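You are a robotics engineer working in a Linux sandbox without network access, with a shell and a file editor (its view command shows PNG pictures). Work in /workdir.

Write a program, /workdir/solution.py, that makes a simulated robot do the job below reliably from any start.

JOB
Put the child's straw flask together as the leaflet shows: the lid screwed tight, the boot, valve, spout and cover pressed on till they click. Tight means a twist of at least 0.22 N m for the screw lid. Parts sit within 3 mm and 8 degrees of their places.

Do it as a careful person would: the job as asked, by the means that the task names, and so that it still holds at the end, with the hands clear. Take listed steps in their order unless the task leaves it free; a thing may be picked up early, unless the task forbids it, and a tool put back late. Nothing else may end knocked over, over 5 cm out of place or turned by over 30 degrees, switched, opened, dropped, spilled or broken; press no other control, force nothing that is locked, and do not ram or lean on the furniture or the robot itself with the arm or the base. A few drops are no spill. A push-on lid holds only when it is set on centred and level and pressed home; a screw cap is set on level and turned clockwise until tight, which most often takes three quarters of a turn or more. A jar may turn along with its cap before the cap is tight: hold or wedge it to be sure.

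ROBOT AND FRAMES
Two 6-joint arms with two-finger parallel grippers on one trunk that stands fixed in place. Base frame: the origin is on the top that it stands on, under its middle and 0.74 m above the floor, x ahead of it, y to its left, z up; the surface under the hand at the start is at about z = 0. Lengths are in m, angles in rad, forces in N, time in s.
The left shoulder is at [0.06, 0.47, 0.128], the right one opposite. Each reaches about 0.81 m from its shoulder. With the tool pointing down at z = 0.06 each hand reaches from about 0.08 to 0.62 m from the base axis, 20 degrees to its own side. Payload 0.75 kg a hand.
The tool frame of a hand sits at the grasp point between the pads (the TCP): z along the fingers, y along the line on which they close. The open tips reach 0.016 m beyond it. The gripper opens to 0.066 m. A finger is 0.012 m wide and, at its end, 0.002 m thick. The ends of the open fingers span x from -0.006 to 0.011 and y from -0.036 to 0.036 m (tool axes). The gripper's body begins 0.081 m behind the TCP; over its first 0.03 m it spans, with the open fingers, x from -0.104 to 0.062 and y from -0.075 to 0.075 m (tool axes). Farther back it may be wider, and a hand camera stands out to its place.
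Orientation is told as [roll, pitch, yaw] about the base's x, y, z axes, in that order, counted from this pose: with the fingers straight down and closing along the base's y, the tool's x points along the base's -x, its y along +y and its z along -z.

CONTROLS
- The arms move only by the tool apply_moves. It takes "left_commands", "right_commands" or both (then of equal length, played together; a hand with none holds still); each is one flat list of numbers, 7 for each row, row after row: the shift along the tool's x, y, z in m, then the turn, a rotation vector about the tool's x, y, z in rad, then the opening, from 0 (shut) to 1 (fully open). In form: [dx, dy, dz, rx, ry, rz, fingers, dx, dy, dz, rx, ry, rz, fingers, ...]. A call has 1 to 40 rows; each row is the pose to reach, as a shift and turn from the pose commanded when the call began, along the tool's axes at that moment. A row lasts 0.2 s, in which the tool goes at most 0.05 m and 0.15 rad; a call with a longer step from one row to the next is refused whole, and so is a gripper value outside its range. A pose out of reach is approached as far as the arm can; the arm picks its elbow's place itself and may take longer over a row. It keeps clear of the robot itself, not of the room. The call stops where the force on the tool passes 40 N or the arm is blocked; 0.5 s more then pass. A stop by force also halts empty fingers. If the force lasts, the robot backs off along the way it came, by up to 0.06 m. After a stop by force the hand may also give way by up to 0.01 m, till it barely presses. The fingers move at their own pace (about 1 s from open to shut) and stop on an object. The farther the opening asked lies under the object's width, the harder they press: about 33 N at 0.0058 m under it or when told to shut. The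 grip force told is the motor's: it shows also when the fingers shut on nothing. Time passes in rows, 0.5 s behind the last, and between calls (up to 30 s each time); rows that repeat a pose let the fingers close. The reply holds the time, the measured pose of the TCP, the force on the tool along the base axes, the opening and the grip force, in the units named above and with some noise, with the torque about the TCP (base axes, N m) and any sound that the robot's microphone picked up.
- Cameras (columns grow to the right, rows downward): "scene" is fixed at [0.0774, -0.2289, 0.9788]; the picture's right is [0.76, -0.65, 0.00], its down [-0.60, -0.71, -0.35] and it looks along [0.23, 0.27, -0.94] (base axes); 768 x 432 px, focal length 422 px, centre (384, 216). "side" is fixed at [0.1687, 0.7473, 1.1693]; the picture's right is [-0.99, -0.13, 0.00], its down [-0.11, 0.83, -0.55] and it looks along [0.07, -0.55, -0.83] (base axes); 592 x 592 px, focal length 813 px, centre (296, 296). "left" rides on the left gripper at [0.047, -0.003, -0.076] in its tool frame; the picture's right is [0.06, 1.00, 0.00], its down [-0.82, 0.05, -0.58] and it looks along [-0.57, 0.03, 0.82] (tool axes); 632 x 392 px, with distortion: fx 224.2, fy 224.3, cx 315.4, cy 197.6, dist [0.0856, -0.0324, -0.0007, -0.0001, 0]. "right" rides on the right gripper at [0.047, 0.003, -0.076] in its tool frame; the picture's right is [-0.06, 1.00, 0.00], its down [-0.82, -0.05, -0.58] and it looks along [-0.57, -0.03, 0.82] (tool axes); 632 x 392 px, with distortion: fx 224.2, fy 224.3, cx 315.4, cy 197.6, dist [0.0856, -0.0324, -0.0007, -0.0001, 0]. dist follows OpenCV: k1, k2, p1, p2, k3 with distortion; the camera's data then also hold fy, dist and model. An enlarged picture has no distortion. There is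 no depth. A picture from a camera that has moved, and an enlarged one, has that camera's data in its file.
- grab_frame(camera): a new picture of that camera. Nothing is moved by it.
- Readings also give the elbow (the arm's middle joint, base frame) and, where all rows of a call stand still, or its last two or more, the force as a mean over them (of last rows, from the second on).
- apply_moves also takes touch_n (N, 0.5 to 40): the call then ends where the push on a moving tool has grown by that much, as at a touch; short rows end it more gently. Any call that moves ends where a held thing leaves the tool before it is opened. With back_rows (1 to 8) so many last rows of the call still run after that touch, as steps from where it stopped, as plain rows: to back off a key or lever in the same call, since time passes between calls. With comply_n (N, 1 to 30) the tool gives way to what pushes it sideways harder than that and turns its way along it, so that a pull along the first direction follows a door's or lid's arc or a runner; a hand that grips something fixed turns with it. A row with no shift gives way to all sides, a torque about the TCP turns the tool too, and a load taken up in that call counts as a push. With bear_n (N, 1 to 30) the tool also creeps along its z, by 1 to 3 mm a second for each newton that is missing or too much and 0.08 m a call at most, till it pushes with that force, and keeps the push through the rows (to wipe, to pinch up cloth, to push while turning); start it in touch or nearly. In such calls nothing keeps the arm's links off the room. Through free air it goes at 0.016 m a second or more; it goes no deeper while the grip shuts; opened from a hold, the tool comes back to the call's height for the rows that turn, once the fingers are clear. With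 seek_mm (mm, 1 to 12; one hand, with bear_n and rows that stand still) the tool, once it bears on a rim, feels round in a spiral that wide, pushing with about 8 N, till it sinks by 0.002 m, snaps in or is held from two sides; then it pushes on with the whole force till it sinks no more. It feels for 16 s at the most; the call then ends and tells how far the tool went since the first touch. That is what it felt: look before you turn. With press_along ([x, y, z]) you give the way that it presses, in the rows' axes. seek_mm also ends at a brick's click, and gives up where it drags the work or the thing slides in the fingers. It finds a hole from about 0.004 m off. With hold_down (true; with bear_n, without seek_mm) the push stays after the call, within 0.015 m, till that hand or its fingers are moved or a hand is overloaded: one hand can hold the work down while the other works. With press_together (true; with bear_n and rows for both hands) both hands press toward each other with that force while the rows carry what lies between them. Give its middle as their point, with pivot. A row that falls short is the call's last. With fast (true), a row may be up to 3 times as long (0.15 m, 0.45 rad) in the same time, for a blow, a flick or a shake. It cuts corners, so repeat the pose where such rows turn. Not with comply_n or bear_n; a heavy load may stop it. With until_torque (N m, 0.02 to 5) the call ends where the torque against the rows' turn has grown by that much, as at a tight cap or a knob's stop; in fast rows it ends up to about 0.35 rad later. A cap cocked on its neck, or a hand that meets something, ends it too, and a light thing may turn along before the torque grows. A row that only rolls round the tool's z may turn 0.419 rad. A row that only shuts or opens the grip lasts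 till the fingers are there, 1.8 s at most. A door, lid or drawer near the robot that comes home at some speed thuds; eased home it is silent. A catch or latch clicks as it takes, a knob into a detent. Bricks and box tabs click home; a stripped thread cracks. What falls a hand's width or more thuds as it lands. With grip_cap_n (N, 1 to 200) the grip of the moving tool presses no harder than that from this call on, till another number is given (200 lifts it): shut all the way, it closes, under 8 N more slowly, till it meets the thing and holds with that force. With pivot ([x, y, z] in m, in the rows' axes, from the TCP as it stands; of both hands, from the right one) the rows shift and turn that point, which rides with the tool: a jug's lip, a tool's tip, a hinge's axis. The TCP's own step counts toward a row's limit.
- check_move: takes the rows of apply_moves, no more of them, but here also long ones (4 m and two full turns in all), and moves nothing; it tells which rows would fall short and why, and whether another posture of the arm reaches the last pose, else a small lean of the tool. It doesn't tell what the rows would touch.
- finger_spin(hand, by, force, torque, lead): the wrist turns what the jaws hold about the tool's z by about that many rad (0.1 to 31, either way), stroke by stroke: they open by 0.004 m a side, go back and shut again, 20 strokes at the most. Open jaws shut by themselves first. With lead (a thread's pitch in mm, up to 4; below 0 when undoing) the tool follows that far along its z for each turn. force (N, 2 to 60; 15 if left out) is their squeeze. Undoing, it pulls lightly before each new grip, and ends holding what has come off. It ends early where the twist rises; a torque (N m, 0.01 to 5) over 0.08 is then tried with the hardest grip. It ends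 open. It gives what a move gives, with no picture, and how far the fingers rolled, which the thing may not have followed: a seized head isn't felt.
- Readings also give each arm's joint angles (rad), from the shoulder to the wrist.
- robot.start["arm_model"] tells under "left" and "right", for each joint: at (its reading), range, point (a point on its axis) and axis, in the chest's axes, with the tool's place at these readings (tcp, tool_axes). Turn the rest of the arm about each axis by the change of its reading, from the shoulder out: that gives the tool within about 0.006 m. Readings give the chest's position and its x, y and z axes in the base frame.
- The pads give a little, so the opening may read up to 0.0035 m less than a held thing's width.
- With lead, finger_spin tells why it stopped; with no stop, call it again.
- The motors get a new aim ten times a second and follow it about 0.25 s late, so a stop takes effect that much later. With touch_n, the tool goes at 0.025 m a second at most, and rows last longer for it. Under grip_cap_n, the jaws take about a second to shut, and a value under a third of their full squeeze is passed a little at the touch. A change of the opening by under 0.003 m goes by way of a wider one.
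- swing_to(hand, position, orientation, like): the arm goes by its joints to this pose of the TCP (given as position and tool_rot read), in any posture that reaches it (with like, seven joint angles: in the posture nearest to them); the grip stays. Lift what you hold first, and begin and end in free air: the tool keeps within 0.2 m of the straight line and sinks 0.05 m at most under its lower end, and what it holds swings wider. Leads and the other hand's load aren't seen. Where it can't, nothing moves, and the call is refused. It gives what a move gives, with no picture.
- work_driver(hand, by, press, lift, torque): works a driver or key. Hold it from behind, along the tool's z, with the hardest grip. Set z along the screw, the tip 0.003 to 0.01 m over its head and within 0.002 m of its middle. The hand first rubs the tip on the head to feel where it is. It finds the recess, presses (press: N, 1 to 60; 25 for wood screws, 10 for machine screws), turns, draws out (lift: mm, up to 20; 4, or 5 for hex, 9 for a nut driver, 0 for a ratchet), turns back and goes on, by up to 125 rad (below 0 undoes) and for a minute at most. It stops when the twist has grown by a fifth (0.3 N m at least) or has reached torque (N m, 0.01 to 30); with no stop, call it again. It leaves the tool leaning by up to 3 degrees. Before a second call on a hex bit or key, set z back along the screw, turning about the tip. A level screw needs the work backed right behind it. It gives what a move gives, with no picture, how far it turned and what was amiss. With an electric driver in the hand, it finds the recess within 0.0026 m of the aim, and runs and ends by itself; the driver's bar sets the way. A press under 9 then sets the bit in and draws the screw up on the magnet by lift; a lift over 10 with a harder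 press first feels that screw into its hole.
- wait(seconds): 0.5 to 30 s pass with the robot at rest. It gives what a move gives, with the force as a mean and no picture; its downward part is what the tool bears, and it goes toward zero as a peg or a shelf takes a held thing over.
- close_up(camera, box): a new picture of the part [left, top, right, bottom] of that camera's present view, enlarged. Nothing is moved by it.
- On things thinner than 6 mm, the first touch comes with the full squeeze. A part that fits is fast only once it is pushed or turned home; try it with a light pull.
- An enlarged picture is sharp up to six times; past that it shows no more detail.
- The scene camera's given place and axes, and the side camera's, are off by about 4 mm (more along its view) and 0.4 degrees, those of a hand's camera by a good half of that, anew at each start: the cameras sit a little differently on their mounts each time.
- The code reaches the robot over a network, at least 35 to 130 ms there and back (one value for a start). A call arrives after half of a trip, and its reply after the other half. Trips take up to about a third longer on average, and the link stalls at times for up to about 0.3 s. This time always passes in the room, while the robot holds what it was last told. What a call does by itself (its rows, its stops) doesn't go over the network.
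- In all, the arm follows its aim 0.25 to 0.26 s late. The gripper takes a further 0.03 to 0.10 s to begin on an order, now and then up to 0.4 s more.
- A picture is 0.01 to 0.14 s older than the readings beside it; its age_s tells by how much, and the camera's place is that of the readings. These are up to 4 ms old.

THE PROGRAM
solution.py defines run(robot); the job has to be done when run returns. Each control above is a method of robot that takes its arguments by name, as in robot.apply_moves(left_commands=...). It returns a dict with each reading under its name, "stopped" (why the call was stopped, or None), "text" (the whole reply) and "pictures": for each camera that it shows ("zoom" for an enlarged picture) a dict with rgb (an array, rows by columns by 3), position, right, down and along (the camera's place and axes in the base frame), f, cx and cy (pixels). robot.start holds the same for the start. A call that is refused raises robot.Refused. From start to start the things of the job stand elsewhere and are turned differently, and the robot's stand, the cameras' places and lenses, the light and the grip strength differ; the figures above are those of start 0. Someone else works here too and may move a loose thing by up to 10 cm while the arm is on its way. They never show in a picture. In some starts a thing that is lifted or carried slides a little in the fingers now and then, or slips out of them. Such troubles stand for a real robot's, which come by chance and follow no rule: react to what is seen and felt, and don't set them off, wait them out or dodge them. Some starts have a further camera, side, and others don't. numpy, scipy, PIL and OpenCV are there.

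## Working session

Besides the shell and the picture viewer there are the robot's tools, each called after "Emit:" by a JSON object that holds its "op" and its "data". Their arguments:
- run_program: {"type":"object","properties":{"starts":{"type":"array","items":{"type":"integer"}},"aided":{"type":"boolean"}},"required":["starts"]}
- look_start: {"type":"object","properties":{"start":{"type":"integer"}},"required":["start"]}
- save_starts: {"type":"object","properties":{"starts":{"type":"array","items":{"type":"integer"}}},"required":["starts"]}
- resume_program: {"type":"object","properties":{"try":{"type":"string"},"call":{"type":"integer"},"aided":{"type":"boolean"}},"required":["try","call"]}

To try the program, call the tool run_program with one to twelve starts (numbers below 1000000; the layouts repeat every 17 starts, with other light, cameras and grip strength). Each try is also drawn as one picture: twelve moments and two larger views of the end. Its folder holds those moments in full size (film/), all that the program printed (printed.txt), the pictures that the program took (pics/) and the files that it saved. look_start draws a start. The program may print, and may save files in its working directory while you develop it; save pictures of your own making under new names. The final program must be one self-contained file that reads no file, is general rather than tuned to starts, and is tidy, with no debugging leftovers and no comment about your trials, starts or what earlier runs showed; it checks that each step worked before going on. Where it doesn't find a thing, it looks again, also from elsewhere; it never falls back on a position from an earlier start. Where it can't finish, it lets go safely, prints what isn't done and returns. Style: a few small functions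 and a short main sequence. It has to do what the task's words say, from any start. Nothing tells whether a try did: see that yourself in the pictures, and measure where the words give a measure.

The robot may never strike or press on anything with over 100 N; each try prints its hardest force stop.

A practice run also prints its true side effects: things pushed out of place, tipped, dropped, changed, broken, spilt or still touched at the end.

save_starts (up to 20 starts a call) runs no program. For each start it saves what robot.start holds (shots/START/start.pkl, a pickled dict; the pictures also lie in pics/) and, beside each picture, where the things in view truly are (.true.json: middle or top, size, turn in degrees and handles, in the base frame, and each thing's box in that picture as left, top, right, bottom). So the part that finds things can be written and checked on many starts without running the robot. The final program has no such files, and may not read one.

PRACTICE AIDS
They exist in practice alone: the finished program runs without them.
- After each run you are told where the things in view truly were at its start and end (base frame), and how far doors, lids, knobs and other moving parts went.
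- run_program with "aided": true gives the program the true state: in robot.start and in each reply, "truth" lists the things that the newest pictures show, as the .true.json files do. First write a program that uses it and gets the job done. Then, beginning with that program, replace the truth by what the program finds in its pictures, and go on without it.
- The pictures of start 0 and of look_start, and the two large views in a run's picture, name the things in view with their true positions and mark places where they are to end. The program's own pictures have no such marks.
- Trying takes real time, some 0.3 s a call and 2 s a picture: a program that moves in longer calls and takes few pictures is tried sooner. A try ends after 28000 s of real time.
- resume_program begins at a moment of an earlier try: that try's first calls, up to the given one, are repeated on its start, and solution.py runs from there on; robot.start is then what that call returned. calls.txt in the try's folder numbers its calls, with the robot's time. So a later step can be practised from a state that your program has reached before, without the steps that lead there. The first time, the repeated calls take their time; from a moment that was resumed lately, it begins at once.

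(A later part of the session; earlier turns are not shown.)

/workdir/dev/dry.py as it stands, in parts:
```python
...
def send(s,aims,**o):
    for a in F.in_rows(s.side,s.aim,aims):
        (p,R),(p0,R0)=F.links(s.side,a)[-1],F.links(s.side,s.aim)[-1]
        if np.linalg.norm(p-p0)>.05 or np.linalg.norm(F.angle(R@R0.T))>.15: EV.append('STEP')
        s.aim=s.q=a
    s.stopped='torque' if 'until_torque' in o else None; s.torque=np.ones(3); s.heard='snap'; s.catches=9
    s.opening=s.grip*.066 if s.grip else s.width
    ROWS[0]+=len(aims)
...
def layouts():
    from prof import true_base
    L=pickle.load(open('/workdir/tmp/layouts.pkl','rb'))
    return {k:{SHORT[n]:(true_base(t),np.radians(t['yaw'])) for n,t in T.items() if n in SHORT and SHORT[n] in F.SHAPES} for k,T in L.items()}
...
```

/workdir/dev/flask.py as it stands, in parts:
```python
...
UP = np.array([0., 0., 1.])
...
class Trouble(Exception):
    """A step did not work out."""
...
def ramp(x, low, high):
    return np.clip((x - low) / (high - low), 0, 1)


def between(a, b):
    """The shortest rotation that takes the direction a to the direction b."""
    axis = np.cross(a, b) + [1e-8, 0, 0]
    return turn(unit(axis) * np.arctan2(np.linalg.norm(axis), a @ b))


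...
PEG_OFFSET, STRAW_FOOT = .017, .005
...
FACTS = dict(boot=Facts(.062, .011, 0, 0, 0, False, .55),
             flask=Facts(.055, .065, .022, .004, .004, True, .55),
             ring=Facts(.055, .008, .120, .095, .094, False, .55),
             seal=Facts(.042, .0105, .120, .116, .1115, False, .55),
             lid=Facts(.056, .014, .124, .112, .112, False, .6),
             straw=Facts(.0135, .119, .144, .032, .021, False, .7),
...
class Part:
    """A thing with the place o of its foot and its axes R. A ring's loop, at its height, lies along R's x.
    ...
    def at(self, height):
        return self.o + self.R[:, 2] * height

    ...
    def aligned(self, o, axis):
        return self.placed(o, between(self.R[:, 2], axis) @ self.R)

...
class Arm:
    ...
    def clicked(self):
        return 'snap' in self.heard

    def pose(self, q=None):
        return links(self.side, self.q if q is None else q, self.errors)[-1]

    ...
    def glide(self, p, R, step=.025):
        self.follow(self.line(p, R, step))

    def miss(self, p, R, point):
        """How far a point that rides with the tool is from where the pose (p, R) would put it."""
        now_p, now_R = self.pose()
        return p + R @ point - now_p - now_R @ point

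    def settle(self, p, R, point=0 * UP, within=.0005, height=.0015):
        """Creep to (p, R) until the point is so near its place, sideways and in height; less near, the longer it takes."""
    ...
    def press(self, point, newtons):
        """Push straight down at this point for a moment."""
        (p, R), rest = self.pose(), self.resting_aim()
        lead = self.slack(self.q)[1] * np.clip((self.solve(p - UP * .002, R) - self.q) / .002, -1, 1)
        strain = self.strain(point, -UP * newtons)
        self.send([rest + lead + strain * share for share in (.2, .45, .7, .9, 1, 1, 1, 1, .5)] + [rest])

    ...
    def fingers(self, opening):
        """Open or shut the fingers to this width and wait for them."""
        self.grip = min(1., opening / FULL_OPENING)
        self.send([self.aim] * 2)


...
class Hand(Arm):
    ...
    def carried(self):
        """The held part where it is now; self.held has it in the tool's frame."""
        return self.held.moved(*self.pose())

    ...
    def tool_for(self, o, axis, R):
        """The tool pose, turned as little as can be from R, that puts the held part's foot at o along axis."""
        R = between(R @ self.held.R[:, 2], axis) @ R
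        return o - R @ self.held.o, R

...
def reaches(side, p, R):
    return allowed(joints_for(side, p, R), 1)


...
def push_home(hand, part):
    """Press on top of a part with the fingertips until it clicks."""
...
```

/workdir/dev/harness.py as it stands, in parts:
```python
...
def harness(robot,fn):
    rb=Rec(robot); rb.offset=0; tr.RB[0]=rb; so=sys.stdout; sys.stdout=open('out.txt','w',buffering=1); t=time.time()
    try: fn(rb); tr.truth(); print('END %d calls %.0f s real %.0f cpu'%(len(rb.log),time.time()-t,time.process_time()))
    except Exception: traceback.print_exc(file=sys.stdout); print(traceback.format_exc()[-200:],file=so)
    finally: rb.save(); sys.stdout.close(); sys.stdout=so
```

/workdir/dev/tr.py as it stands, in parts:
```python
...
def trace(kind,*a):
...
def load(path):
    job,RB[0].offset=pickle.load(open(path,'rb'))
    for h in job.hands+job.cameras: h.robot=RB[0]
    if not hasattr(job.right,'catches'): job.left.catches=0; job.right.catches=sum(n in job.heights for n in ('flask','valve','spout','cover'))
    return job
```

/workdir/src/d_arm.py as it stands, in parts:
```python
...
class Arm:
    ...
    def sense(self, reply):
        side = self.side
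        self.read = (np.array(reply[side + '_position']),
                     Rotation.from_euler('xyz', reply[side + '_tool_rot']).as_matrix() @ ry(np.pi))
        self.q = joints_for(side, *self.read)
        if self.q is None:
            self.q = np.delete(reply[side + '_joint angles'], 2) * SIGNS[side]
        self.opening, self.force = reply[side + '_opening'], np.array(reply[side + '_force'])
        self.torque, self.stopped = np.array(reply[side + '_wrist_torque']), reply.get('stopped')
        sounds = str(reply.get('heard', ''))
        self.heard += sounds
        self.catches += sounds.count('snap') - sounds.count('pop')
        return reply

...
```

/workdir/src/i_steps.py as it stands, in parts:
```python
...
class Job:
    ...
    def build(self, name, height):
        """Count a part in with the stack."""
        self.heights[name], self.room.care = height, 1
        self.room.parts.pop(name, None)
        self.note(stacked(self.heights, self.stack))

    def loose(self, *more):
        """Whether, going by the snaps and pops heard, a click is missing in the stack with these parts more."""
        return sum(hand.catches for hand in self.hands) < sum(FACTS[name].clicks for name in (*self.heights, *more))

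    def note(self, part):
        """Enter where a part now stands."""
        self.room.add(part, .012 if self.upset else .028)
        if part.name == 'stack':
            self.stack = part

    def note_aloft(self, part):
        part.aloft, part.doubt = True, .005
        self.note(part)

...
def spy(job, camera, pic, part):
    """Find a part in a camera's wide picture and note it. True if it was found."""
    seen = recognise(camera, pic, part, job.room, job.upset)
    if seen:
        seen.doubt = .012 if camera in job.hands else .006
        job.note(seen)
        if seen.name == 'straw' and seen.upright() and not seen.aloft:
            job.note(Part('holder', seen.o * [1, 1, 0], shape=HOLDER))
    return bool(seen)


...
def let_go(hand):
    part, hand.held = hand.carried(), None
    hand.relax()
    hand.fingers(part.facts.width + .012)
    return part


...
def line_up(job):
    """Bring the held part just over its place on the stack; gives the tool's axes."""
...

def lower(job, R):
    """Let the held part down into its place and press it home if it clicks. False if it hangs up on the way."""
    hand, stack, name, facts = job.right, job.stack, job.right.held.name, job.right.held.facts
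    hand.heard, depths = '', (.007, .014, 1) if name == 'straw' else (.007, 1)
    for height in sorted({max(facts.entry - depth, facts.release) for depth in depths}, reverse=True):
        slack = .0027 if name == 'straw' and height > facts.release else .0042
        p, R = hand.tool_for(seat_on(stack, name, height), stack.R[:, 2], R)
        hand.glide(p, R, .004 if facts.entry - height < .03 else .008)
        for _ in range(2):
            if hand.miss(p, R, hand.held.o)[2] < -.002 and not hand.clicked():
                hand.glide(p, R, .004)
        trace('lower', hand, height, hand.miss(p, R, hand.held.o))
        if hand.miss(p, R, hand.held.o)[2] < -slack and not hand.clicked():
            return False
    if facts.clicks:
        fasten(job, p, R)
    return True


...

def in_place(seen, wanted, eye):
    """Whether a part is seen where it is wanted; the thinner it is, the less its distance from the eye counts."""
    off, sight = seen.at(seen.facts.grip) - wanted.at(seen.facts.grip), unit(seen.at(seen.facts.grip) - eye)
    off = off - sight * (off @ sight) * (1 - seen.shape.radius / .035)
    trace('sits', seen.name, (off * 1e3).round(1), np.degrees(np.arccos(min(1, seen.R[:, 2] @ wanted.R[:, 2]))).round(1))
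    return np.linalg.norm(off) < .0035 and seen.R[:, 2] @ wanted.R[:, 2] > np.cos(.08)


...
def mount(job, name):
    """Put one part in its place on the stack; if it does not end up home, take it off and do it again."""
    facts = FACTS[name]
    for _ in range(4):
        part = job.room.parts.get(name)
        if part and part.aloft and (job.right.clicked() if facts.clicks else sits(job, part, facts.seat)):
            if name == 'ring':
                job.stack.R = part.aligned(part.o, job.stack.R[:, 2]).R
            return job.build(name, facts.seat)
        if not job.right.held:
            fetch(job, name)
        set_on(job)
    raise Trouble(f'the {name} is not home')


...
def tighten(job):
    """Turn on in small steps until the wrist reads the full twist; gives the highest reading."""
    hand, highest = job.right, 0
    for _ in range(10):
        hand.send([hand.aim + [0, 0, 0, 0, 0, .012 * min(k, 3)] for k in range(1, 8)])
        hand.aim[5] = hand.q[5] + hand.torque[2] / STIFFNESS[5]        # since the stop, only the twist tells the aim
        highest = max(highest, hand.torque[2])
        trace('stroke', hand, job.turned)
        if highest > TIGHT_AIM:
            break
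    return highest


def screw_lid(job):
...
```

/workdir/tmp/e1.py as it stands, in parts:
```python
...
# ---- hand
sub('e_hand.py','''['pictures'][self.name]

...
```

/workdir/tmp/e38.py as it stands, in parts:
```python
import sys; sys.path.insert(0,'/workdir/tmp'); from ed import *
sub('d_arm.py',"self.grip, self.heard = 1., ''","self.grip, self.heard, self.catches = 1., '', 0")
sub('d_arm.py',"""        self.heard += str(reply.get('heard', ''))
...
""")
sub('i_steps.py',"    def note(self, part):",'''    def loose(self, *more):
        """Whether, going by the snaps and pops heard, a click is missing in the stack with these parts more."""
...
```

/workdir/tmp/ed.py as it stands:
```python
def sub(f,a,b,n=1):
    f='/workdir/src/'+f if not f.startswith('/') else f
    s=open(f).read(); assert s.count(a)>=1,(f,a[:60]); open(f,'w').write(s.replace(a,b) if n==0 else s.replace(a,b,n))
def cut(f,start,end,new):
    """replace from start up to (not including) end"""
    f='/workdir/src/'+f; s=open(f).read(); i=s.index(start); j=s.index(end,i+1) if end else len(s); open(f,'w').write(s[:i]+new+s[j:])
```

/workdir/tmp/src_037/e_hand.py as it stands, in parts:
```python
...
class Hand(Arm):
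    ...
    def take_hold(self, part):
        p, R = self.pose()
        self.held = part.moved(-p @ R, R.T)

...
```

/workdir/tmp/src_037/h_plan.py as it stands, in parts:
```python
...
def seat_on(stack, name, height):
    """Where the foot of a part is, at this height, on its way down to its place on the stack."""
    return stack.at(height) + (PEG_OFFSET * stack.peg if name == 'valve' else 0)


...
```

```bash
cd /workdir; cat > solution.py <<'X'
import sys,os; sys.path.insert(0,'/workdir/dev')
from harness import harness
import flask as F, tr, numpy as np
def go(rb):
    job=tr.load('/workdir/runs/037_start153/ck/mount_cover.pkl')
    h=job.right; h.heard=''
    part=F.Part('spout',job.stack.at(.138))
    F.push_home(h,part)
    r=rb.grab_frame(camera='right')
    print(h.heard,{x['name'].split()[-1]:(x['foot_top_z'][0],x['tilt']) for x in r.get('truth',[])})
def run(robot): harness(robot,go)
X
cat src/h_plan.py
```

```text
# ---------------------------------------------------------------- planning

VIEW_OFFSETS = ((.06, 0), (.03, .06), (.03, -.06), (0, .07), (0, -.07), (-.03, .05), (-.03, -.05), (0, 0))
HEADROOM = .028                                            # of a held part that passes over the stack
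Grasp = namedtuple('Grasp', 'hand R')


def opening_for(part):
    return min(FULL_OPENING, part.facts.width + .02)


def grip_point(part, R):
    """Where the tool, with the axes R, must be to grip the part."""
    p = part.at(part.facts.grip) - R @ PAD
    return p + UP * max(0, .002 - (FINGER_POINTS @ R.T + p)[:, 2].min())


def hovering(part, R):
    """Where the tool is straight over its grip on the part, with the fingertips clear of its top."""
    return np.r_[grip_point(part, R)[:2], part.points()[:, 2].max() + .023]


def viewpoints(room, hand, part, R, up=.063):
    """Clear places this high over a part from which the empty hand, with the axes R, sees it; the best first."""
    back, side = unit(R[:, :2].T * [1, 1, 0]) * (.3 + up / .09)
    places = [hovering(part, R) + UP * up + back * b + side * s for b, s in VIEW_OFFSETS]
    points, posts = hand_points(FULL_OPENING), room.posts()
    return [p for p in places if hand.faces(part, p, R) and merit(room, hand, [p], R, points, posts) > 1]


def side_views(foot, R):
    """Two places for a held part's foot, about this one, from which the camera sees past it to what is below."""
    back = unit(R[:, 0] * [1, 1, 0]) * (-.018 - .06 * R[2, 0])
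    return [foot + back + unit(R[:, 1] * [1, 1, 0]) * y for y in (.075, -.06)]


def merit(room, hand, places, R, points, posts):
    """How well the hand can be at all these places with the axes R: 0 if it cannot, over 1 if it can with some to spare."""
    postures = [joints_for(hand.side, p, R) for p in places]
    if not all(allowed(q) for q in postures):
        return 0
    gap = min(room.clearance(np.vstack([points @ R.T + p, forearm_points(hand.side, q)]), posts) for p, q in zip(places, postures))
    roomy = gap > ROOM_TO_SPARE * room.care and all(allowed(q, room.care) for q in postures)
    comfort = min(gap, .018) - .03 * np.arccos(min(1, -R[2, 2])) - .0015 * abs(postures[0][5]) - .006 * abs(postures[0][3])
    return (gap > .001) * (.5 + roomy + comfort)


def ranked(options, least=1):
    return [option for merit, option in sorted(options, key=lambda pair: -pair[0]) if merit > least]


def grasps(room, hands, part):
    """The ways to grip a part, the best first."""
    points, axis = hand_points(opening_for(part)), part.R[:, 2]
    posts = np.array([*(room.snug_posts if part.aloft else room.posts)(part.name), *part.loop_posts()])
    if part.upright():
        pitches = (-.6, -.45, -.3, 0, .15, .3, .45, .6) + (.75, .9) * (room.care < 1)
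        tools = [between(UP, axis) @ rz(a) @ ry(np.pi - pitch) for a in np.arange(0, 6.2, .2) for pitch in pitches]
    else:
        tools = [rz(np.arctan2(axis[1], axis[0]) + a) @ ry(np.pi - pitch) for a in (0, np.pi) for pitch in np.arange(-.9, 1, .1)]
    return ranked((merit(room, hand, [grip_point(part, R), hovering(part, R), hovering(part, R) + UP * .04], R, points, posts), Grasp(hand, R))
                  for hand in hands for R in tools)


def seat_on(stack, name, height):
    """Where the foot of a part is, at this height, on its way down to its place on the stack."""
    return stack.at(height) + (PEG_OFFSET * stack.peg if name == 'valve' else 0)


def suits(held, R, stack):
    """Whether, with the tool's axes R, the camera sees the work and the fingers keep off the lid's peg."""
    steep = R[2, 0] > -.4 if held.name == 'straw' else R[2, 2] < -.68
    return steep and (held.name not in ('valve', 'spout') or abs(R[:, 1] @ stack.peg) < .38)


def loop_factor(room, held, R, site):
    """0 if the ring's loop would be in the left hand's way at the site; the more over 1, the farther it is from other parts."""
    if held.loop is None:
        return 1
    way = R @ held.R[:, 0]
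    gaps = [apart(site + way * .06, part.o) for part in room.parts.values() if part.name not in ('stack', 'ring')]
    return (way @ unit((SHOULDER['left'] - site) * [1, 1, 0]) < .2) * (1 + .2 * min([.12, *gaps]))


def turns(held, axis):
    """The tool's axes, all round, with which a held part lies along this axis."""
    return [turn(axis * a) @ between(held.R[:, 2], axis) for a in np.arange(0, 6.2, .2)]


def table_puts(room, hand, held, spot, least=0):
    """The tool's axes with which a held part can be put on the table as spot is; the best first."""
    points, posts = hand_points(opening_for(held), held), room.posts(held.name)
    return ranked([(merit(room, hand, [spot.o + UP * z - R @ held.o for z in (0, .035)], R, points, posts)
                    * (held.name == 'ring' or loop_factor(room, held, R, spot.o)), R) for R in turns(held, spot.R[:, 2])], least)


def stack_puts(room, hand, held, least=0):
    """The tool's axes with which a held part can be put on the stack; the best first."""
    stack, options = room.parts['stack'], []
    over, seat = stack.at(stack.shape.height + HEADROOM), seat_on(stack, held.name, held.facts.release)
    laden = hand_points(opening_for(held), held), room.posts(held.name)
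    bare = hand_points(opening_for(held)), room.snug_posts(held.name)
    for R in (R for R in turns(held, UP) if suits(held, R, stack)):
        above = merit(room, hand, [foot - R @ held.o for foot in (over, *side_views(over, R))], R, *laden)
        both = above and min(above, .03 + merit(room, hand, [seat - R @ held.o], R, *bare))
        options.append((both * loop_factor(room, held, R, stack.o), R))
    return ranked(options, least)


def routes(room, hands, part, spots=(None,)):
    """The grasps, the best first, with which a part can be put on one of these spots or else on the stack; each with its spot."""
    tried = set()
    for hand, R in grasps(room, hands, part):
        held = part.moved(-grip_point(part, R) @ R, R.T)
        kind = hand.side, *held.R[:, 2].round(1), *held.R[:, 0].round(1) * (part.name == 'ring')
        if kind not in tried and viewpoints(room, hand, part, R):
            tried.add(kind)
            for spot in spots:
                if table_puts(room, hand, held, spot, 1) if spot else stack_puts(room, hand, held, 1):
                    yield Grasp(hand, R), spot


def gets_at(room, hands, part):
    return any(viewpoints(room, hand, part, R) for hand, R in grasps(room, hands, part))


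def blockers(room, hands, part):
    """The loose parts, the nearest first, that keep the hands from a part."""
    away = sorted((other for other in room.near(part, .3) if other.name not in ('holder', 'straw', part.aloft and 'stack')),
                  key=lambda other: apart(other.o, part.o))
    if not gets_at(room.but(without=away), hands, part):
        return []
    for other in away[::-1]:
        if gets_at(room.but(without=set(away) - {other}), hands, part):
            away.remove(other)
    return away


def steadying(site):
    """The left tool's axes and its places, from far to near, on its way to hold the flask from the side."""
    R = pointing('left', site, np.pi / 2)
    way = unit(R[:, 2] * [1, 1, 0])
    return R, [site * [1, 1, 0] + UP * z - way * back for back, z in ((.13, .13), (.07, .09), (.04, .075), (.011, .075))]


def hinders(site, part, margin=.012):
    """Whether a loose part would be in the way of the work at this site."""
    if part.aloft or part.name in ('stack', 'straw'):
        return False
    if part.name in ('valve', 'spout', 'cover', 'holder'):
        R, places = steadying(site)
        P = np.vstack([hand_points(FULL_OPENING) @ R.T + p for p in places])
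        if any(np.maximum(np.hypot(P[:, 0] - x, P[:, 1] - y) - radius, P[:, 2] - top).min() < margin for x, y, radius, top in part.posts()):
            return True
    return any(apart(site, post) < post[2] + (.058 if part.name == 'flask' else .085) for post in part.posts())


def crowd(room, site):
    return [part for part in room.parts.values() if part.name != 'holder' and hinders(site, part)]


def workable(room, site):
    """Whether both arms can work on a flask that stands here."""
    R, places = steadying(site)
    fixed = room.posts(*(name for name in room.parts if name != 'holder'))
    return (all(reaches('left', p, R) and room.clearance(hand_points(FULL_OPENING) @ R.T + p, fixed) > .012 for p in places)
            and all(reaches('right', p, pointing('right', p)) for z in (.12, .3) for p in circle(.03, 4) + site + UP * z)
            and room.clearance(np.vstack([circle(.11, 16) + UP * .21, circle(.06, 12)]) + site, fixed) > .015
            and not ('holder' in room.parts and hinders(site, room.parts['holder'])))


def sites(room, stack):
    """The workable places for the stack; first those that call for the least moving about."""
    def effort(site):
        return len(crowd(room, site)) + .8 * (site is not here) + 2 * apart(site, (.24, -.15))

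    here = stack.o * [1, 1, 0]
    return (site for site in sorted([here, *block((140, 440), (-300, 0), (0, 0))], key=effort) if workable(room, site))


def free_spots(room, part, site, lying=False, far=False):
    """The part at scattered places out of the way, in the right arm's easy reach unless far; the roomiest and nearest first."""
    posts, options, kept = room.posts(part.name), [], []
    for place in block((0, 440), (-440, 320), (0, 0))[::2]:
        gap = room.clearance(place[None] + UP * .02, posts) - max(part.shape.radius, lying * part.shape.height / 2)
        reach = apart(place, SHOULDER['right'])
        if gap > .03 * room.care and (reach > .5 if far else .2 < reach < .5) and apart(place, site) > .15 and apart(place, part.o) > .03:
            options.append((min(gap, .07) - .05 * apart(place, part.o), place))
    for place in ranked(options, -1):
        if len(kept) < 16 and all(apart(place, other) > .02 + .04 * (lying or far) for other in kept):
            kept.append(place)
            for axis in circle(1, 8) if lying else [UP]:
                spot = part.aligned(place + lying * (UP * part.shape.radius - axis * part.shape.height / 2), axis)
                spot.aloft, spot.loop = False, None
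                if not hinders(site, spot, .02):
                    yield spot


def spots_for(room, part, site):
    """Lists of spots for a part, the most wanted first: clear sites for the stack, then near before far, upright before lying."""
    if part.name == 'stack':
        clear = (other for other in sites(room, part) if not crowd(room, other) and apart(other, part.o) > .02)
        yield from ([part.aligned(other, UP)] for other in islice(clear, 12))
    for far in (False, True):
        if part.name != 'straw':
            yield list(free_spots(room, part, site, False, far))
        if part.can_lie() and not part.upright():
            yield list(free_spots(room, part, site, True, far))
```

Emit:
{"op": "resume_program", "data": {"try": "runs/037_start153", "call": 359, "aided": true}}

```text
start 153: the program ran to its end; ended at 651 s after 7 calls; force stops 0; side effects: none; picture: runs/046_start153/film.png
truly, at the start (base frame, m): rubber flask boot middle [0.196, -0.146, 0.011], turned -98.0 degrees; carrying ring middle [0.173, 0.333, 0.005], turned -13.0 degrees; mouth seal middle [0.42, 0.178, 0.006], turned -131.0 degrees; drinking straw middle [0.464, -0.258, 0.07], turned 113.0 degrees; small steel flask middle [0.209, 0.032, 0.058], turned -92.0 degrees; screw lid middle [0.291, 0.205, 0.019], turned 23.0 degrees; air valve middle [0.495, 0.148, 0.006], turned -126.0 degrees; drinking spout middle [0.236, 0.092, 0.017], turned -83.0 degrees; spout cover middle [0.316, 0.021, 0.023], turned -157.0 degrees; straw holder middle [0.464, -0.258, 0.018], turned -61.0 degrees; straw flask leaflet middle [0.626, 0.158, 0.133], turned -91.0 degrees; round vase middle [0.66, -0.33, 0.095], turned -70.0 degrees
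truly, at the end (base frame, m): rubber flask boot middle [0.2, -0.146, 0.011], turned -96.0 degrees; carrying ring middle [0.195, -0.161, 0.099], turned -107.0 degrees; small steel flask middle [0.2, -0.146, 0.062], turned -2.0 degrees; screw lid middle [0.2, -0.146, 0.125], turned 45.0 degrees; air valve middle [0.212, -0.134, 0.143], turned 158.0 degrees; drinking spout middle [0.2, -0.146, 0.154], turned -98.0 degrees; spout cover middle [0.316, 0.021, 0.023], turned -157.0 degrees; straw holder middle [0.463, -0.258, 0.018], turned -61.0 degrees
```

```bash
cd /workdir; cut -c1-300 runs/046_start153/out.txt
```

```text
  settle x2 last [-0.1,-0.2,2.1]
 lower c365 15 [2.3,-0.5,-1.3] F[-1.0, -2.8, -0.2] T[0.01, 0.0, 0.0] open 0.0 grip 22 snap 
snap {'boot': (0.0, 0), 'ring': (0.094, 0), 'flask': (0.004, 0), 'lid': (0.106, 0), 'valve': (0.137, 5), 'spout': (0.137, 0), 'cover': (0.0, 0), 'holder': (0.0, 0)}
   truth boot(200,-146,0) ring(200,-145,94) flask(200,-146,4) lid(200,-146,106) valve(212,-134,137 TILT5) spout(200,-146,137) cover(316,21,0)
END 8 calls 14 s real 0 cpu
```

```bash
cd /workdir; python3 - <<'X'
import sys; sys.path.insert(0,'/workdir/tmp')
from ed import *
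sub('h_plan.py',"""    \"\"\"Where the foot of a part is, at this height, on its way down to its place on the stack.\"\"\"
    return stack.at(height) + (PEG_OFFSET * stack.peg if name == 'valve' else 0)
""","""    \"\"\"Where the foot of a part is, at this height, on its way down to its place on the stack.\"\"\"
    if name == 'spout':                                    # it passes close by the valve, and leans out of its way
        return stack.at(height) - stack.peg * .001 * ramp(height - FACTS[name].seat, 0, .008)
    return stack.at(height) + (PEG_OFFSET * stack.peg if name == 'valve' else 0)
""".replace("and leans out of its way","so it keeps off that side"))
sub('i_steps.py',"""    def note(self, part):
""","""    def fast(self, name):
        \"\"\"Whether the part being pressed on has clicked, with no click missing that work on it could bring back.\"\"\"
        heard = self.right.heard
        return heard.count('snap') > heard.count('pop') if name == 'valve' else 'snap' in heard and not self.loose(name)

    def note(self, part):
""")
cut('i_steps.py',"def lower(job, R):","def in_place(",'''def lower(job, R, limit):
    """Let the held part down into its place, meeting no more than limit newtons on the way. False if it hangs up."""
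    hand, stack, name, facts = job.right, job.stack, job.right.held.name, job.right.held.facts
    hand.heard, depths = '', (.007, .014, 1) if name == 'straw' else (.007, 1)
    for height in sorted({max(facts.entry - depth, facts.release) for depth in depths}, reverse=True):
        on_the_way = height > facts.release
        p, R = hand.tool_for(seat_on(stack, name, height), stack.R[:, 2], R)
        hand.glide(p, R, .004 if facts.entry - height < .03 else .008)
        for _ in range(2):
            if hand.miss(p, R, hand.held.o)[2] < -.002 and not hand.clicked():
                hand.glide(p, R, .004)
        trace('lower', hand, height, hand.miss(p, R, hand.held.o))
        short = hand.miss(p, R, hand.held.o)[2] < (-.0027 if on_the_way and name == 'straw' else -.0042)
        if (short or on_the_way and hand.force[2] > limit) and not hand.clicked():
            print(f'the {name} catches on its way in')
            return False
    if facts.clicks:
        fasten(job, p, R)
    return True


def fasten(job, p, R):
    """Press the held part, in its place at (p, R), until it clicks.

    Under a press the flask may pop out of its boot. It clicks back only after a little lift, which any part on its axis can give it.
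    """
    hand, name = job.right, job.right.held.name
    for newtons in (8, 14, 20):
        if job.fast(name):
            return
        if hand.clicked() and name != 'valve':
            hand.glide(p + UP * .007, R, .003)
            hand.glide(p, R, .003)
            hand.press(hand.carried().o, newtons / 2)
        if not job.fast(name):
            hand.press(hand.carried().o, newtons)
        trace('lower', hand, newtons, hand.miss(p, R, hand.held.o))


def push_home(job, part):
    """Press on top of a part with the fingertips until it clicks."""
    hand, top, tip = job.right, part.at(part.shape.height), np.array([.003, 0, .016])
    p, R = hand.pose()
    hand.glide(np.r_[p[:2], top[2] + .03], R, .01)
    hand.fingers(.036 if part.name == 'flask' else 0)
    straight = between(R[:, 2], -UP) @ R
    R = straight if reaches(hand.side, top + UP * .04, straight) else R
    hand.settle(top + UP * .005 - R @ tip, R, tip, .001, .003)
    hand.glide(top - R @ tip, R, .002)
    for newtons in (15,) if hand.clicked() else (15, 24, 32):
        if not job.fast(part.name):
            hand.press(top, newtons)
            trace('lower', hand, newtons, hand.miss(top - R @ tip, R, tip))


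def set_on(job):
    """Put the part that the right hand holds on the stack, let go of it, and see to its click."""
    hand, facts, name = job.right, job.right.held.facts, job.right.held.name
    if not any(lower(job, line_up(job), limit) for limit in (7.5, 7.5, 20)):
        raise Trouble(f'the {name} hangs up')
    part = let_go(hand).aligned(seat_on(job.stack, name, facts.seat), job.stack.R[:, 2])
    job.note_aloft(part)
    if facts.clicks and not job.fast(name):
        push_home(job, part)


''')
X
cat src/c_vision.py src/g_find.py; cat dev/build.py
```

```text
# ---------------------------------------------------------------- seeing

HUES = dict(orange=(15, 13, .4), yellow=(43, 14, .62), red=(-2, 14, .5),      # hue, its spread, least saturation
            green=(118, 32, .3), teal=(175, 28, .22), blue=(218, 20, .5))
FINGER = np.array([(7.7, 0, 15.9), (7.7, 2, 15.9), (-2, 0, 15.9), (-2, 2, 15.9),      # one finger's corners, shut
                   (25.7, 6.5, -61), (25.7, 31, -61), (-26.7, 6.5, -61), (-26.7, 31, -61)]) / 1000


def project(pic, P):
    d = P - pic['position']
    z = np.maximum(d @ pic['along'], 1e-3)
    x, y = d @ pic['right'] / z, d @ pic['down'] / z
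    k1, k2 = pic.get('dist', (0, 0))[:2]
    r2 = np.minimum(x * x + y * y, 3.)
    k = 1 + k1 * r2 + k2 * r2 * r2
    return np.stack([pic['cx'] + pic['f'] * x * k, pic['cy'] + pic.get('fy', pic['f']) * y * k], -1)


def in_view(pic, uv, margin):
    return (uv > margin).all(-1) & (uv < np.array(pic['rgb'].shape[1::-1]) - margin - 1).all(-1)


def cropped(pic, scale=1, low=(0, 0), high=(None, None)):
    """The part of a picture between two corners, scaled."""
    part = {k: pic[k] for k in ('position', 'right', 'down', 'along', 'dist') if k in pic}
    return dict(part, f=pic['f'] * scale, fy=pic.get('fy', pic['f']) * scale,
                cx=(pic['cx'] - low[0]) * scale, cy=(pic['cy'] - low[1]) * scale,
                rgb=cv2.resize(pic['rgb'][low[1]:high[1], low[0]:high[0]], None, fx=scale, fy=scale, interpolation=cv2.INTER_AREA))


def layer(pic, tint):
    """How much each pixel has this tint, from 0 to 1; 'soft' is the smoothed picture itself."""
    if tint not in pic:
        im = cv2.GaussianBlur(pic['rgb'].astype(np.float32), (0, 0), .8)
        r, g, b = np.moveaxis(im, 2, 0)
        value = np.maximum(np.maximum(r, g), b)
        chroma = value - np.minimum(np.minimum(r, g), b)
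        if tint in HUES:
            hue, spread, least = HUES[tint]
            off = abs((np.degrees(np.arctan2(1.732 * (g - b), 2 * r - g - b)) - hue + 180) % 360 - 180)
            im = ramp(off, spread + 6, spread - 2) * ramp(chroma / (value + 12) - least, -.1, .1) * ramp(chroma, 12, 25)
        elif tint in ('dark', 'white'):
            table = (value > .6 * np.percentile(value, 90)) & (chroma < .45 * value) | (value == value.max())
            cool, light = (b + 3) / (r + 3), value / np.median(value[table])
            im = ramp(cool - np.median(cool[table]), 0, .11) * (ramp(light, .85, .65) if tint == 'dark' else ramp(light, .3, .5))
        elif tint in ('black', 'finger'):
            im = ramp(value, 65, 35) if tint == 'black' else ramp(value, 160, 70)
        elif tint != 'soft':
            im = 0 * value
        pic[tint] = im
    return pic[tint]


def search(pic, shape, o, R, spread, veil=None, depths=(1,)):
    """Slide the part's edges over the picture within spread of o; the best (score, place) at each depth."""
    eye, middle = pic['position'], o + R[:, 2] * shape.height / 2
    depth = (middle - eye) @ pic['along']
    small = cropped(pic, min(1, 60 / (pic['f'] / depth * 2 * max(shape.radius, .014))))
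    im = layer(small, 'soft')
    g = cv2.Sobel(im, -1, 1, 0, scale=1 / 8) + 1j * cv2.Sobel(im, -1, 0, 1, scale=1 / 8)
    g = (g * g).sum(2)
    g = g / (abs(g) + .25 * (im.mean(2) + 10))
    tints = sorted(set(shape.tints) - {'', 'steel'})
    maps = [g.real, g.imag] + [layer(small, t) for t in tints]
    reach = int(spread * small['f'] / depth) + 1
    stack = np.dstack([cv2.GaussianBlur(m.astype(np.float32), (0, 0), 1) for m in maps])
    stack = cv2.copyMakeBorder(stack, *[reach + 4] * 4, cv2.BORDER_CONSTANT)
    matches = []
    for k in depths:
        at = o + (middle - eye) * (k - 1)
        e = shape.edges(at, R, small, veil, 3)
        if e['border'].sum() < 8:
            continue
        low = e['uv'].min(0).astype(int) - 4
        size = e['uv'].max(0).astype(int) + 5 - low
        stamp = np.zeros((size[1], size[0], len(maps)), np.float32)
        weight = np.where(e['border'], 1, .4)
        facing = (e['N'] @ [1, 1j]) ** 2 * weight / weight.sum()
        marks = [(0, 0, facing.real), (1, 0, facing.imag)] + [
            (2 + i, side * 2.5, side * e['border'] * (1. * (e['plus'] == t) - (e['minus'] == t)) / e['border'].sum() / 2)
            for i, t in enumerate(tints) for side in (1, -1)]
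        for channel, out, values in marks:
            u, v = (e['uv'] + out * e['N'] - low).astype(int).T
            np.add.at(stamp[..., channel], (v, u), values)
        window = stack[low[1] + 4:, low[0] + 4:][:size[1] + 2 * reach, :size[0] + 2 * reach]
        _, score, _, (u, v) = cv2.minMaxLoc(cv2.matchTemplate(window, stamp, cv2.TM_CCORR))
        matches.append((score, at + ((u - reach) * pic['right'] + (v - reach) * pic['down']) * depth * k / small['f']))
    return sorted(matches, key=lambda match: -match[0])


def across(image, e, t):
    """The image along each edge point's normal, at the offsets t."""
    at = (e['uv'][:, None] + e['N'][:, None] * t[:, None] - .5).astype(np.float32)
    return cv2.remap(image, at[..., 0], at[..., 1], cv2.INTER_LINEAR, borderMode=cv2.BORDER_REPLICATE)


def offsets(pic, e, reach):
    """How far from each expected edge point the picture has an edge, and how much to trust it."""
    t = np.arange(-1.5 * reach - 1, 1.5 * reach + 1.01, .5)
    im = across(layer(pic, 'soft'), e, t)
    edge = np.linalg.norm(np.gradient(im, t, axis=1), axis=2) / np.sqrt(im.mean((1, 2)) + 10)[:, None]
    gain = np.exp(-.5 * (t / reach) ** 2) * np.ones_like(edge)
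    for tint in set(e['plus']) | set(e['minus']):
        rise = np.gradient(across(layer(pic, tint), e, t), t, axis=1) * (1. * (e['plus'] == tint) - (e['minus'] == tint))[:, None]
        gain *= 1 + 20 * np.clip(rise, 0, .15) * (reach > 3)
    peaks = (edge[:, 1:-1] >= edge[:, :-2]) & (edge[:, 1:-1] >= edge[:, 2:])
    k, i = np.argmax((np.sqrt(edge) * gain)[:, 1:-1] * peaks, 1) + 1, np.arange(len(edge))
    a, b, c = edge[i, k - 1], edge[i, k], edge[i, k + 1]
    return (t[k] + np.clip(.25 * (a - c) / np.minimum(a - 2 * b + c, -1e-9), -.5, .5),
            ramp(b, .2, 1) * peaks[i, k - 1] * np.where(e['border'], 1, .4))


def slopes(pic, e):
    """Pixels that each edge point moves along its normal for a shift of one metre along x, y and z."""
    return np.column_stack([((project(pic, e['P'] + d) - e['uv']) * e['N']).sum(1) / 1e-5 for d in np.eye(3) * 1e-5])


def fit(pic, shape, o, R, lean, veil, reaches):
    """Bend the pose (o, R) of a part onto the picture's edges; lean is how far its axis may be off,
    reaches how many pixels away an edge is sought in the first rounds.

    Gives the share of its outline that was found, its pose, and the information matrix of
    (shift of o, turn about R's x and y).
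    """
    axis, prior = R[:, 2], np.diag(1 / np.array([.02, .02, .02, lean, lean]) ** 2)
    for reach in (*reaches, 3, 3, 2, 2):
        e = shape.edges(o, R, pic, veil)
        if e['border'].sum() < 12:
            return 0, o, R, prior
        off, trust = offsets(pic, e, reach)
        g = slopes(pic, e)
        J = np.column_stack([g, np.cross(e['P'] - o, g) @ R[:, :2]])
        back, x = np.r_[0, 0, 0, np.cross(R[:, 2], axis) @ R[:, :2]], np.zeros(5)
        for width in (1, .6, .4, .3):
            weighted = J.T * trust / (1 + ((off - J @ x) / (reach * width)) ** 2) ** 2 / (reach / 2 + .5) ** 2
            x = np.linalg.solve(weighted @ J + prior, weighted @ off + prior @ back)
        o, R = o + x[:3], turn(R[:, :2] @ x[3:]) @ R
    found = (abs(off - J @ x) < np.maximum(1.2, .00018 * np.linalg.norm(g, axis=1))) & (trust > .1)
    return np.average(found, weights=np.where(e['border'], 1, .2)), o, R, weighted @ J


def good_fit(shape):
    """The share of its outline at which a fit needs no bettering; a thin part's ends are a small share of it."""
    return .95 if shape.radius < .015 else .85


def polish(pic, shape, best, lean, veil):
    """A middling fit may have caught the wrong one of two close edges: start again from poses round about it."""
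    for depth, tilt in ([(k, (0, 0)) for k in (.93, .97, 1.03)] + [(1, way[:2]) for way in circle(.025, 4)]) * 2:
        found, o, R, _ = best
        if not .4 < found < good_fit(shape):
            break
        top, R = o + R[:, 2] * shape.height, turn(R[:, :2] @ tilt) @ R
        o = top + (top - pic['position']) * (depth - 1) - R[:, 2] * shape.height
        best = max(best, fit(pic, shape, o, R, max(lean, .03), veil, (4,)), key=lambda result: result[0])
    return best


def locate(pic, shape, o, R, spread, depth_spread, lean, veil):
    """Search for a part about (o, R), at several depths and leans if need be, and give the best fit."""
    middle = o + R[:, 2] * shape.height / 2
    depth = min((end - pic['position']) @ pic['along'] for end in (o, o + R[:, 2] * shape.height))
    steps, starts = int(np.clip(depth_spread / depth / .03, 1, 5)), []
    leans = [(0, 0)] + [(k * np.cos(a), k * np.sin(a)) for k in (.025, .06, .1, .2, .33) if k < 2.5 * lean for a in np.arange(6) * 1.047]
    best = 0, o, R, None
    for i, tilt in enumerate(leans):
        tilted = turn(R[:, :2] @ tilt) @ R
        matches = search(pic, shape, middle - tilted[:, 2] * shape.height / 2, tilted, spread, veil, 1.03 ** np.arange(-steps, steps + 1))
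        for _, at in matches[:1]:
            matches += search(pic, shape, at, tilted, .003, veil, (.985, 1, 1.015))[:1]
        starts = sorted(starts + [(*match, tilted) for match in matches], key=lambda start: -start[0])
        if i in (0, len(leans) - 1):
            for (_, at, axes), reaches in product(starts[:1] + [(0, o, R)] * (i == 0) + starts[1:4], ((7, 5), (14, 14, 10, 7, 5))):
                best = max(best, fit(pic, shape, at, axes, lean, veil, reaches), key=lambda result: result[0])
                if best[0] > good_fit(shape):
                    return best
            starts = []
    return polish(pic, shape, best, lean, veil)


class Veil:
    """A test for the points that a hand's fingers, at (p, R), or other parts hide in a picture."""

    def __init__(self, pic, parts, p=None, R=None, opening=0):
        self.pic, self.parts, self.covered = pic, parts, np.zeros(pic['rgb'].shape[:2], np.uint8)
        for side in (1, -1) if p is not None else ():
            hull = cv2.convexHull(project(pic, (FINGER + [0, opening / 2, 0]) * [1, side, 1] @ R.T + p).astype(np.int32))
            cv2.fillConvexPoly(self.covered, hull, 1)
            cv2.polylines(self.covered, [hull], True, 1, int(.025 * pic['f']))

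    def __call__(self, P):
        pic, eye = self.pic, self.pic['position']
        u, v = np.clip(project(pic, P), 0, np.array(self.covered.shape[::-1]) - 1).astype(int).T
        hidden = self.covered[v, u] > 0
        for part in self.parts:
            for way in (pic['right'], -pic['right'], pic['down'], -pic['down']):
                reach = part.shape.hit(part.o, part.R, eye, unit(P + way * .0008 - eye))[0]
                hidden |= reach < np.linalg.norm(P - eye, axis=1) - .001
        return hidden


def fingers_seen(pic, p, R, opening):
    """How far the fingers appear from where they are read, and the share of their outline found."""
    P, T, inside = [], [], []
    for side in (1, -1):
        corners = (FINGER + [0, opening / 2, 0]) * [1, side, 1] @ R.T + p
        for a, b, share in ((0, 2, .9), (2, 6, .35), (1, 5, .3)):
            for f in np.linspace(.1 * share, share, 10):
                P.append(corners[a] + f * (corners[b] - corners[a]))
                T.append(corners[b] - corners[a])
                inside.append(corners.mean(0))
    P, T, inside = np.array(P), np.array(T), np.array(inside)
    N = unit(project(pic, P + T * .01) - project(pic, P))[:, ::-1] * [1, -1]
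    N *= np.sign(((project(pic, inside) - project(pic, P)) * N).sum(1))[:, None]
    shift = np.zeros(3)
    for reach in (10, 10, 7, 5, 3, 2, 2):
        e = dict(P=P + shift, uv=project(pic, P + shift), N=N, plus=np.full(len(P), 'finger'), minus=np.full(len(P), ''), border=True)
        (off, trust), J = offsets(pic, e, reach), slopes(pic, e)
        weighted = J.T * trust / (1 + (off / reach) ** 2) ** 2
        shift += np.linalg.solve(weighted @ J + LEVEL / .003 ** 2, weighted @ off - shift / .003 ** 2)
    return shift, np.mean((abs(off) < .8) & (trust > .1))


def sample(pic, tint, uv):
    """The tint at those of the pixels that are in view."""
    u, v = uv[in_view(pic, uv, 0)].astype(int).T
    return layer(pic, tint)[v, u]


def tinted(pic, part, veil):
    """How much of a part's own colours the picture shows along the inside of its outline."""
    e = part.shape.edges(part.o, part.R, pic, veil)
    shares = [sample(pic, tint, (e['uv'] + e['N'] * out)[e['border'] & (e[side] == tint)])
              for side, out in (('plus', 3), ('minus', -3)) for tint in set(e[side]) - {'', 'steel'}]
    return np.concatenate([[0], *shares]).mean()


def bare_mouth(pic, part):
    """Whether what passes for the seal is black on top, and so is the flask's open mouth."""
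    top = circle(.014, 24) @ part.R.T + part.at(part.shape.height)
    return part.name == 'seal' and sample(pic, 'black', project(pic, top)).sum() > 14


def aim_loop(pic, part):
    """Turn the part about its axis so that its loop lies where the picture shows it."""
    def share(R):
        rod, beside = (sample(pic, 'orange', project(pic, (LOOP * [1, k, 1] + part.loop * UP) @ R.T + part.o)).sum() for k in (1, 1.7))
        return (rod - .5 * beside) / len(LOOP)

    best = max((part.R @ rz(a) for a in np.arange(0, 2 * np.pi, .06)), key=share)
    if share(best) > .45:
        part.R = best


def peg_scores(pic, stack, places, veil):
    """How much of the outline of the lid's peg the picture shows at each of these places."""
    scores = []
    for place in places:
        e = PEG.edges(stack.o + stack.R @ place, stack.R, pic, veil, 4)
        if len(e['P']) < 8:
            scores.append(np.nan)
            continue
        im = across(layer(pic, 'soft'), e, np.arange(-2., 3))
        step = np.linalg.norm(im[:, 2:] - im[:, :-2], axis=2).max(1) / (im.mean((1, 2)) + 10)
        scores.append(np.mean(ramp(step, .02, .08)))
    return scores


# ---------------------------------------------------------------- finding things

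def on_level(pic, through, z):
    """Where the camera's ray through a point comes down to the height z."""
    eye = pic['position']
    return eye + (through - eye) * (z - eye[2]) / min(through[2] - eye[2], -1e-6)


def resting(part, fallen):
    """The ways in which a part can rest on the table: as it belongs and, if it may have fallen, on its side."""
    rests = [part.placed(UP * STRAW_FOOT * (part.name == 'straw'), LEVEL)]
    if fallen and part.can_lie():
        rests += [part.placed(UP * part.shape.radius, rz(a) @ ry(np.pi / 2)) for a in np.arange(0, 2 * np.pi, .26)]
    for rest in rests:
        rest.aloft = False
    return rests


def shifted(pic, rest, through):
    """The resting part, moved over the table until the picture shows its middle in line with a point."""
    middle = rest.at(rest.shape.height / 2)
    return rest.moved(on_level(pic, through, middle[2]) - middle, LEVEL)


def spots(pic, rests):
    """The four likeliest poses of a part in a wide picture, the best first."""
    (rows, columns), shape, matches = pic['rgb'].shape[:2], rests[0].shape, []
    for u in np.linspace(32, columns - 32, columns // 64 + 1):
        for v in np.linspace(32, rows - 32, rows // 64 + 1):
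            ray = pic['along'] + ((u - pic['cx']) * pic['right'] + (v - pic['cy']) * pic['down']) / pic['f']
            parts = [shifted(pic, rest, pic['position'] + ray) for rest in rests]
            if not (-.35 < parts[0].o[0] < .8 and abs(parts[0].o[1]) < .75):
                continue
            uv = project(pic, np.vstack([part.points() for part in parts]))
            tile = cropped(pic, 1, np.maximum(uv.min(0) - 40, 0).astype(int), np.maximum(uv.max(0) + 40, 1).astype(int))
            for part in parts if layer(tile, shape.tints[0]).max() > .5 else ():
                for pixels in (34, 8):
                    found = search(tile, shape, part.o, part.R, pixels * ((part.o - pic['position']) @ pic['along']) / pic['f'])
                    for _, o in found:
                        part = shifted(pic, part, o + part.R[:, 2] * shape.height / 2)
                matches += [(score, part) for score, _ in found if score > .3]
    kept = []
    for _, part in sorted(matches, key=lambda match: -match[0]):
        if all(apart(part.o, other.o) > .025 or part.R[:, 2] @ other.R[:, 2] < .5 for other in kept):
            kept.append(part)
    yield from kept[:4]


def on_paper(pic, part):
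    """From 0 to 1: how much the ground about a part looks like the leaflet and not like the table."""
    def coolness(P):
        rgb = sample(pic, 'soft', project(pic, P))
        rgb = rgb[(rgb.max(1) > 100) & (rgb.min(1) > .55 * rgb.max(1))]
        return np.median(rgb[:, 2] / rgb[:, 0]) if len(rgb) else np.nan

    around = np.vstack([circle(part.shape.radius + gap, 48) for gap in (.008, .016, .024)]) + part.o * [1, 1, 0]
    return ramp(np.nan_to_num(coolness(around) - coolness(block((50, 350), (-350, 350), (0, 0)))), .035, .08)


def confirm(camera, pic, part, room):
    """How well an enlarged picture shows the part about this pose, and the part where it does."""
    distance, in_holder = np.linalg.norm(part.o - pic['position']), part.name == 'straw' and part.upright() and not part.aloft
    zoom = camera.picture(part.points(), .025 / distance * pic['f'])
    stacked_with = [other for other in room.near(part, .03) if other.aloft or part.aloft]
    veil = camera.veil(zoom, [Part('holder', part.o * [1, 1, 0], shape=HOLDER)] if in_holder else stacked_with)
    lean = .1 if part.aloft or not part.upright() else .03 if in_holder or isinstance(camera, Hand) else .005
    found, o, R, _ = locate(zoom, part.shape, part.o, part.R, .02, .06 * distance, lean, veil)
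    seen = part.placed(o, R)
    score = (found - .2 * on_paper(pic, part) - .3 * ramp(tinted(zoom, seen, veil), .35, .1)
             - .2 * ramp(abs(o[2] - part.o[2]) / distance, .05, .15) - .03 * (not part.upright()))
    trace('spot', camera, part, zoom, veil, found, o, R, score)
    if seen.loop is not None:
        aim_loop(zoom, seen)
    axis = R[:, 2] if part.aloft else UP if part.upright() else unit(R[:, 2] * [1, 1, 0])
    return score, shifted(zoom, seen.aligned(part.o, axis), seen.at(seen.shape.height / 2))


def recognise(camera, pic, part, room, fallen):
    """The part where it was noted or else at one of its likeliest spots in a wide picture; None if it is at none."""
    best = .72, None
    for guess in chain([room.parts[part.name]] if part.name in room.parts else [], spots(pic, resting(part, fallen))):
        best = max(best, confirm(camera, pic, guess, room), key=lambda pair: pair[0])
        if best[0] > .85:
            break
    return best[1]

import glob,re,sys
s=''.join(open(f).read() for f in sorted(glob.glob('/workdir/src/[a-z]_*.py'))).rstrip()+'\n'
open('/workdir/dev/flask.py','w').write(s.replace("\nUP = ","\nfrom tr import trace\nUP = ",1))
if 'final' in sys.argv: open('/workdir/solution.py','w').write(re.sub(r'(?m)^ *trace\(.*\n','',s))
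```

```bash
cd /workdir; python3 - <<'X'
import sys; sys.path.insert(0,'/workdir/tmp')
from ed import *
cut('i_steps.py',"def fasten(job, p, R):","def push_home(",'''def fasten(job, p, R):
    """Press the held part, in its place at (p, R), until it clicks.

    Under a press the flask may pop out of its boot. It clicks back only after a little lift,
    which any part on its axis can give it.
    """
    hand, name = job.right, job.right.held.name
    for newtons in (8, 14, 20):
        if not hand.clicked():
            hand.press(hand.carried().o, newtons)
            trace('lower', hand, newtons, hand.miss(p, R, hand.held.o))
    for newtons in (6, 8, 10, 14):
        if hand.clicked() and not job.fast(name) and name != 'valve':
            hand.glide(p + UP * .007, R, .003)
            hand.glide(p, R, .003)
            hand.press(hand.carried().o, newtons)
            trace('lower', hand, newtons, hand.miss(p, R, hand.held.o))


''')
sub('d_arm.py',"""        self.heard += sounds
        self.catches += sounds.count('snap') - sounds.count('pop')
""","""        if sounds:
            print('heard:', sounds)
            self.heard += sounds
            self.catches += sounds.count('snap') - sounds.count('pop')
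""")
sub('e_hand.py',"""            if seen:
                self.take_hold(seen)
""","""            if seen:
                slide = np.linalg.norm(seen.at(seen.facts.grip) - self.carried().at(seen.facts.grip))
                if slide > .003:
                    print(f'the {seen.name} sits {slide * 1000:.0f} mm off in the fingers')
                self.take_hold(seen)
""")
sub('i_steps.py',"""            break
    return highest
""","""            break
    print(f'twist on the lid: {highest:.2f} N m')
    return highest
""")
sub('i_steps.py',"""            return job.build(name, facts.seat)
""","""            print(f'the {name} is in place')
            return job.build(name, facts.seat)
""")
X
python3 - <<'X'
import pickle,glob,collections
C=collections.Counter()
for d in sorted(glob.glob('/workdir/runs/03*')):
    try: L=pickle.load(open(d+'/log.pkl','rb'))
    except Exception: continue
    for e in L:
        if isinstance(e[-1],dict) and (e[-1].get('heard') or 'heard' in e[-1].get('text','')): C[e[0]]+=1
print(C)
X
python3 dev/build.py final; python3 -m pyflakes solution.py; awk 'length>140{n++} length>120{m++} END{print n,m,NR}' solution.py; awk 'length>130{print FILENAME":"NR": "length}' solution.py | wc -l; cat dev/harness.py | head -70; cat dev/full.py
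```

```text
Counter({'apply_moves': 156})
1 50 1918
19
"""dev harness: logs every call, sends prints to out.txt"""
import sys,pickle,traceback,numpy as np,time
from base import Rec
import tr
np.set_printoptions(precision=2,suppress=True,linewidth=200)
def harness(robot,fn):
    rb=Rec(robot); rb.offset=0; tr.RB[0]=rb; so=sys.stdout; sys.stdout=open('out.txt','w',buffering=1); t=time.time()
    try: fn(rb); tr.truth(); print('END %d calls %.0f s real %.0f cpu'%(len(rb.log),time.time()-t,time.process_time()))
    except Exception: traceback.print_exc(file=sys.stdout); print(traceback.format_exc()[-200:],file=so)
    finally: rb.save(); sys.stdout.close(); sys.stdout=so
import sys,os; sys.path.insert(0,'/workdir/dev')
from harness import harness
import flask
def run(robot): harness(robot,flask.run)
python3.13: No module named pyflakes
```

```bash
cd /workdir; python3 - <<'X'
import ast,re,collections
s=open('solution.py').read(); t=ast.parse(s)
words=collections.Counter(re.findall(r'[A-Za-z_]\w*',s))
defs=[n.name for n in ast.walk(t) if isinstance(n,(ast.FunctionDef,ast.ClassDef))]
defs+=[n.id for st in t.body if isinstance(st,ast.Assign) for n in ast.walk(st.targets[0]) if isinstance(n,ast.Name)]
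defs+=[a.asname or a.name for n in ast.walk(t) if isinstance(n,(ast.Import,ast.ImportFrom)) for a in n.names]
print('unused:',[d for d in defs if words[d]<2])
for f in ast.walk(t):
    if isinstance(f,ast.FunctionDef):
        st={n.id for n in ast.walk(f) if isinstance(n,ast.Name) and isinstance(n.ctx,ast.Store)}|{a.arg for a in f.args.args}
        ld={n.id for n in ast.walk(f) if isinstance(n,ast.Name) and isinstance(n.ctx,ast.Load)}
        if st-ld-{'_','self'}: print(f.name,st-ld-{'_','self'})
print(re.findall(r'trace|truth|open\(',s))
X
export OMP_NUM_THREADS=1 OPENBLAS_NUM_THREADS=1; sed -i 's/s.torque=np.ones(3); s.heard/s.torque=np.ones(3); s.force=np.zeros(3); s.heard/' dev/dry.py; python3 dev/dry.py 3; cp -r src tmp/src_047
```

```text
unused: ['__call__']
['trace', 'trace']
3 [ 267. -178.] 8s 1590 rows fla:r0.0 rin:l0.1 rin:r0.0 sea:l0.3 sea:r0.0 lid:r0.0 sta:r0.0 swing swing str:r0.0 val:r0.0 spo:r0.0 cov:r0.0
```

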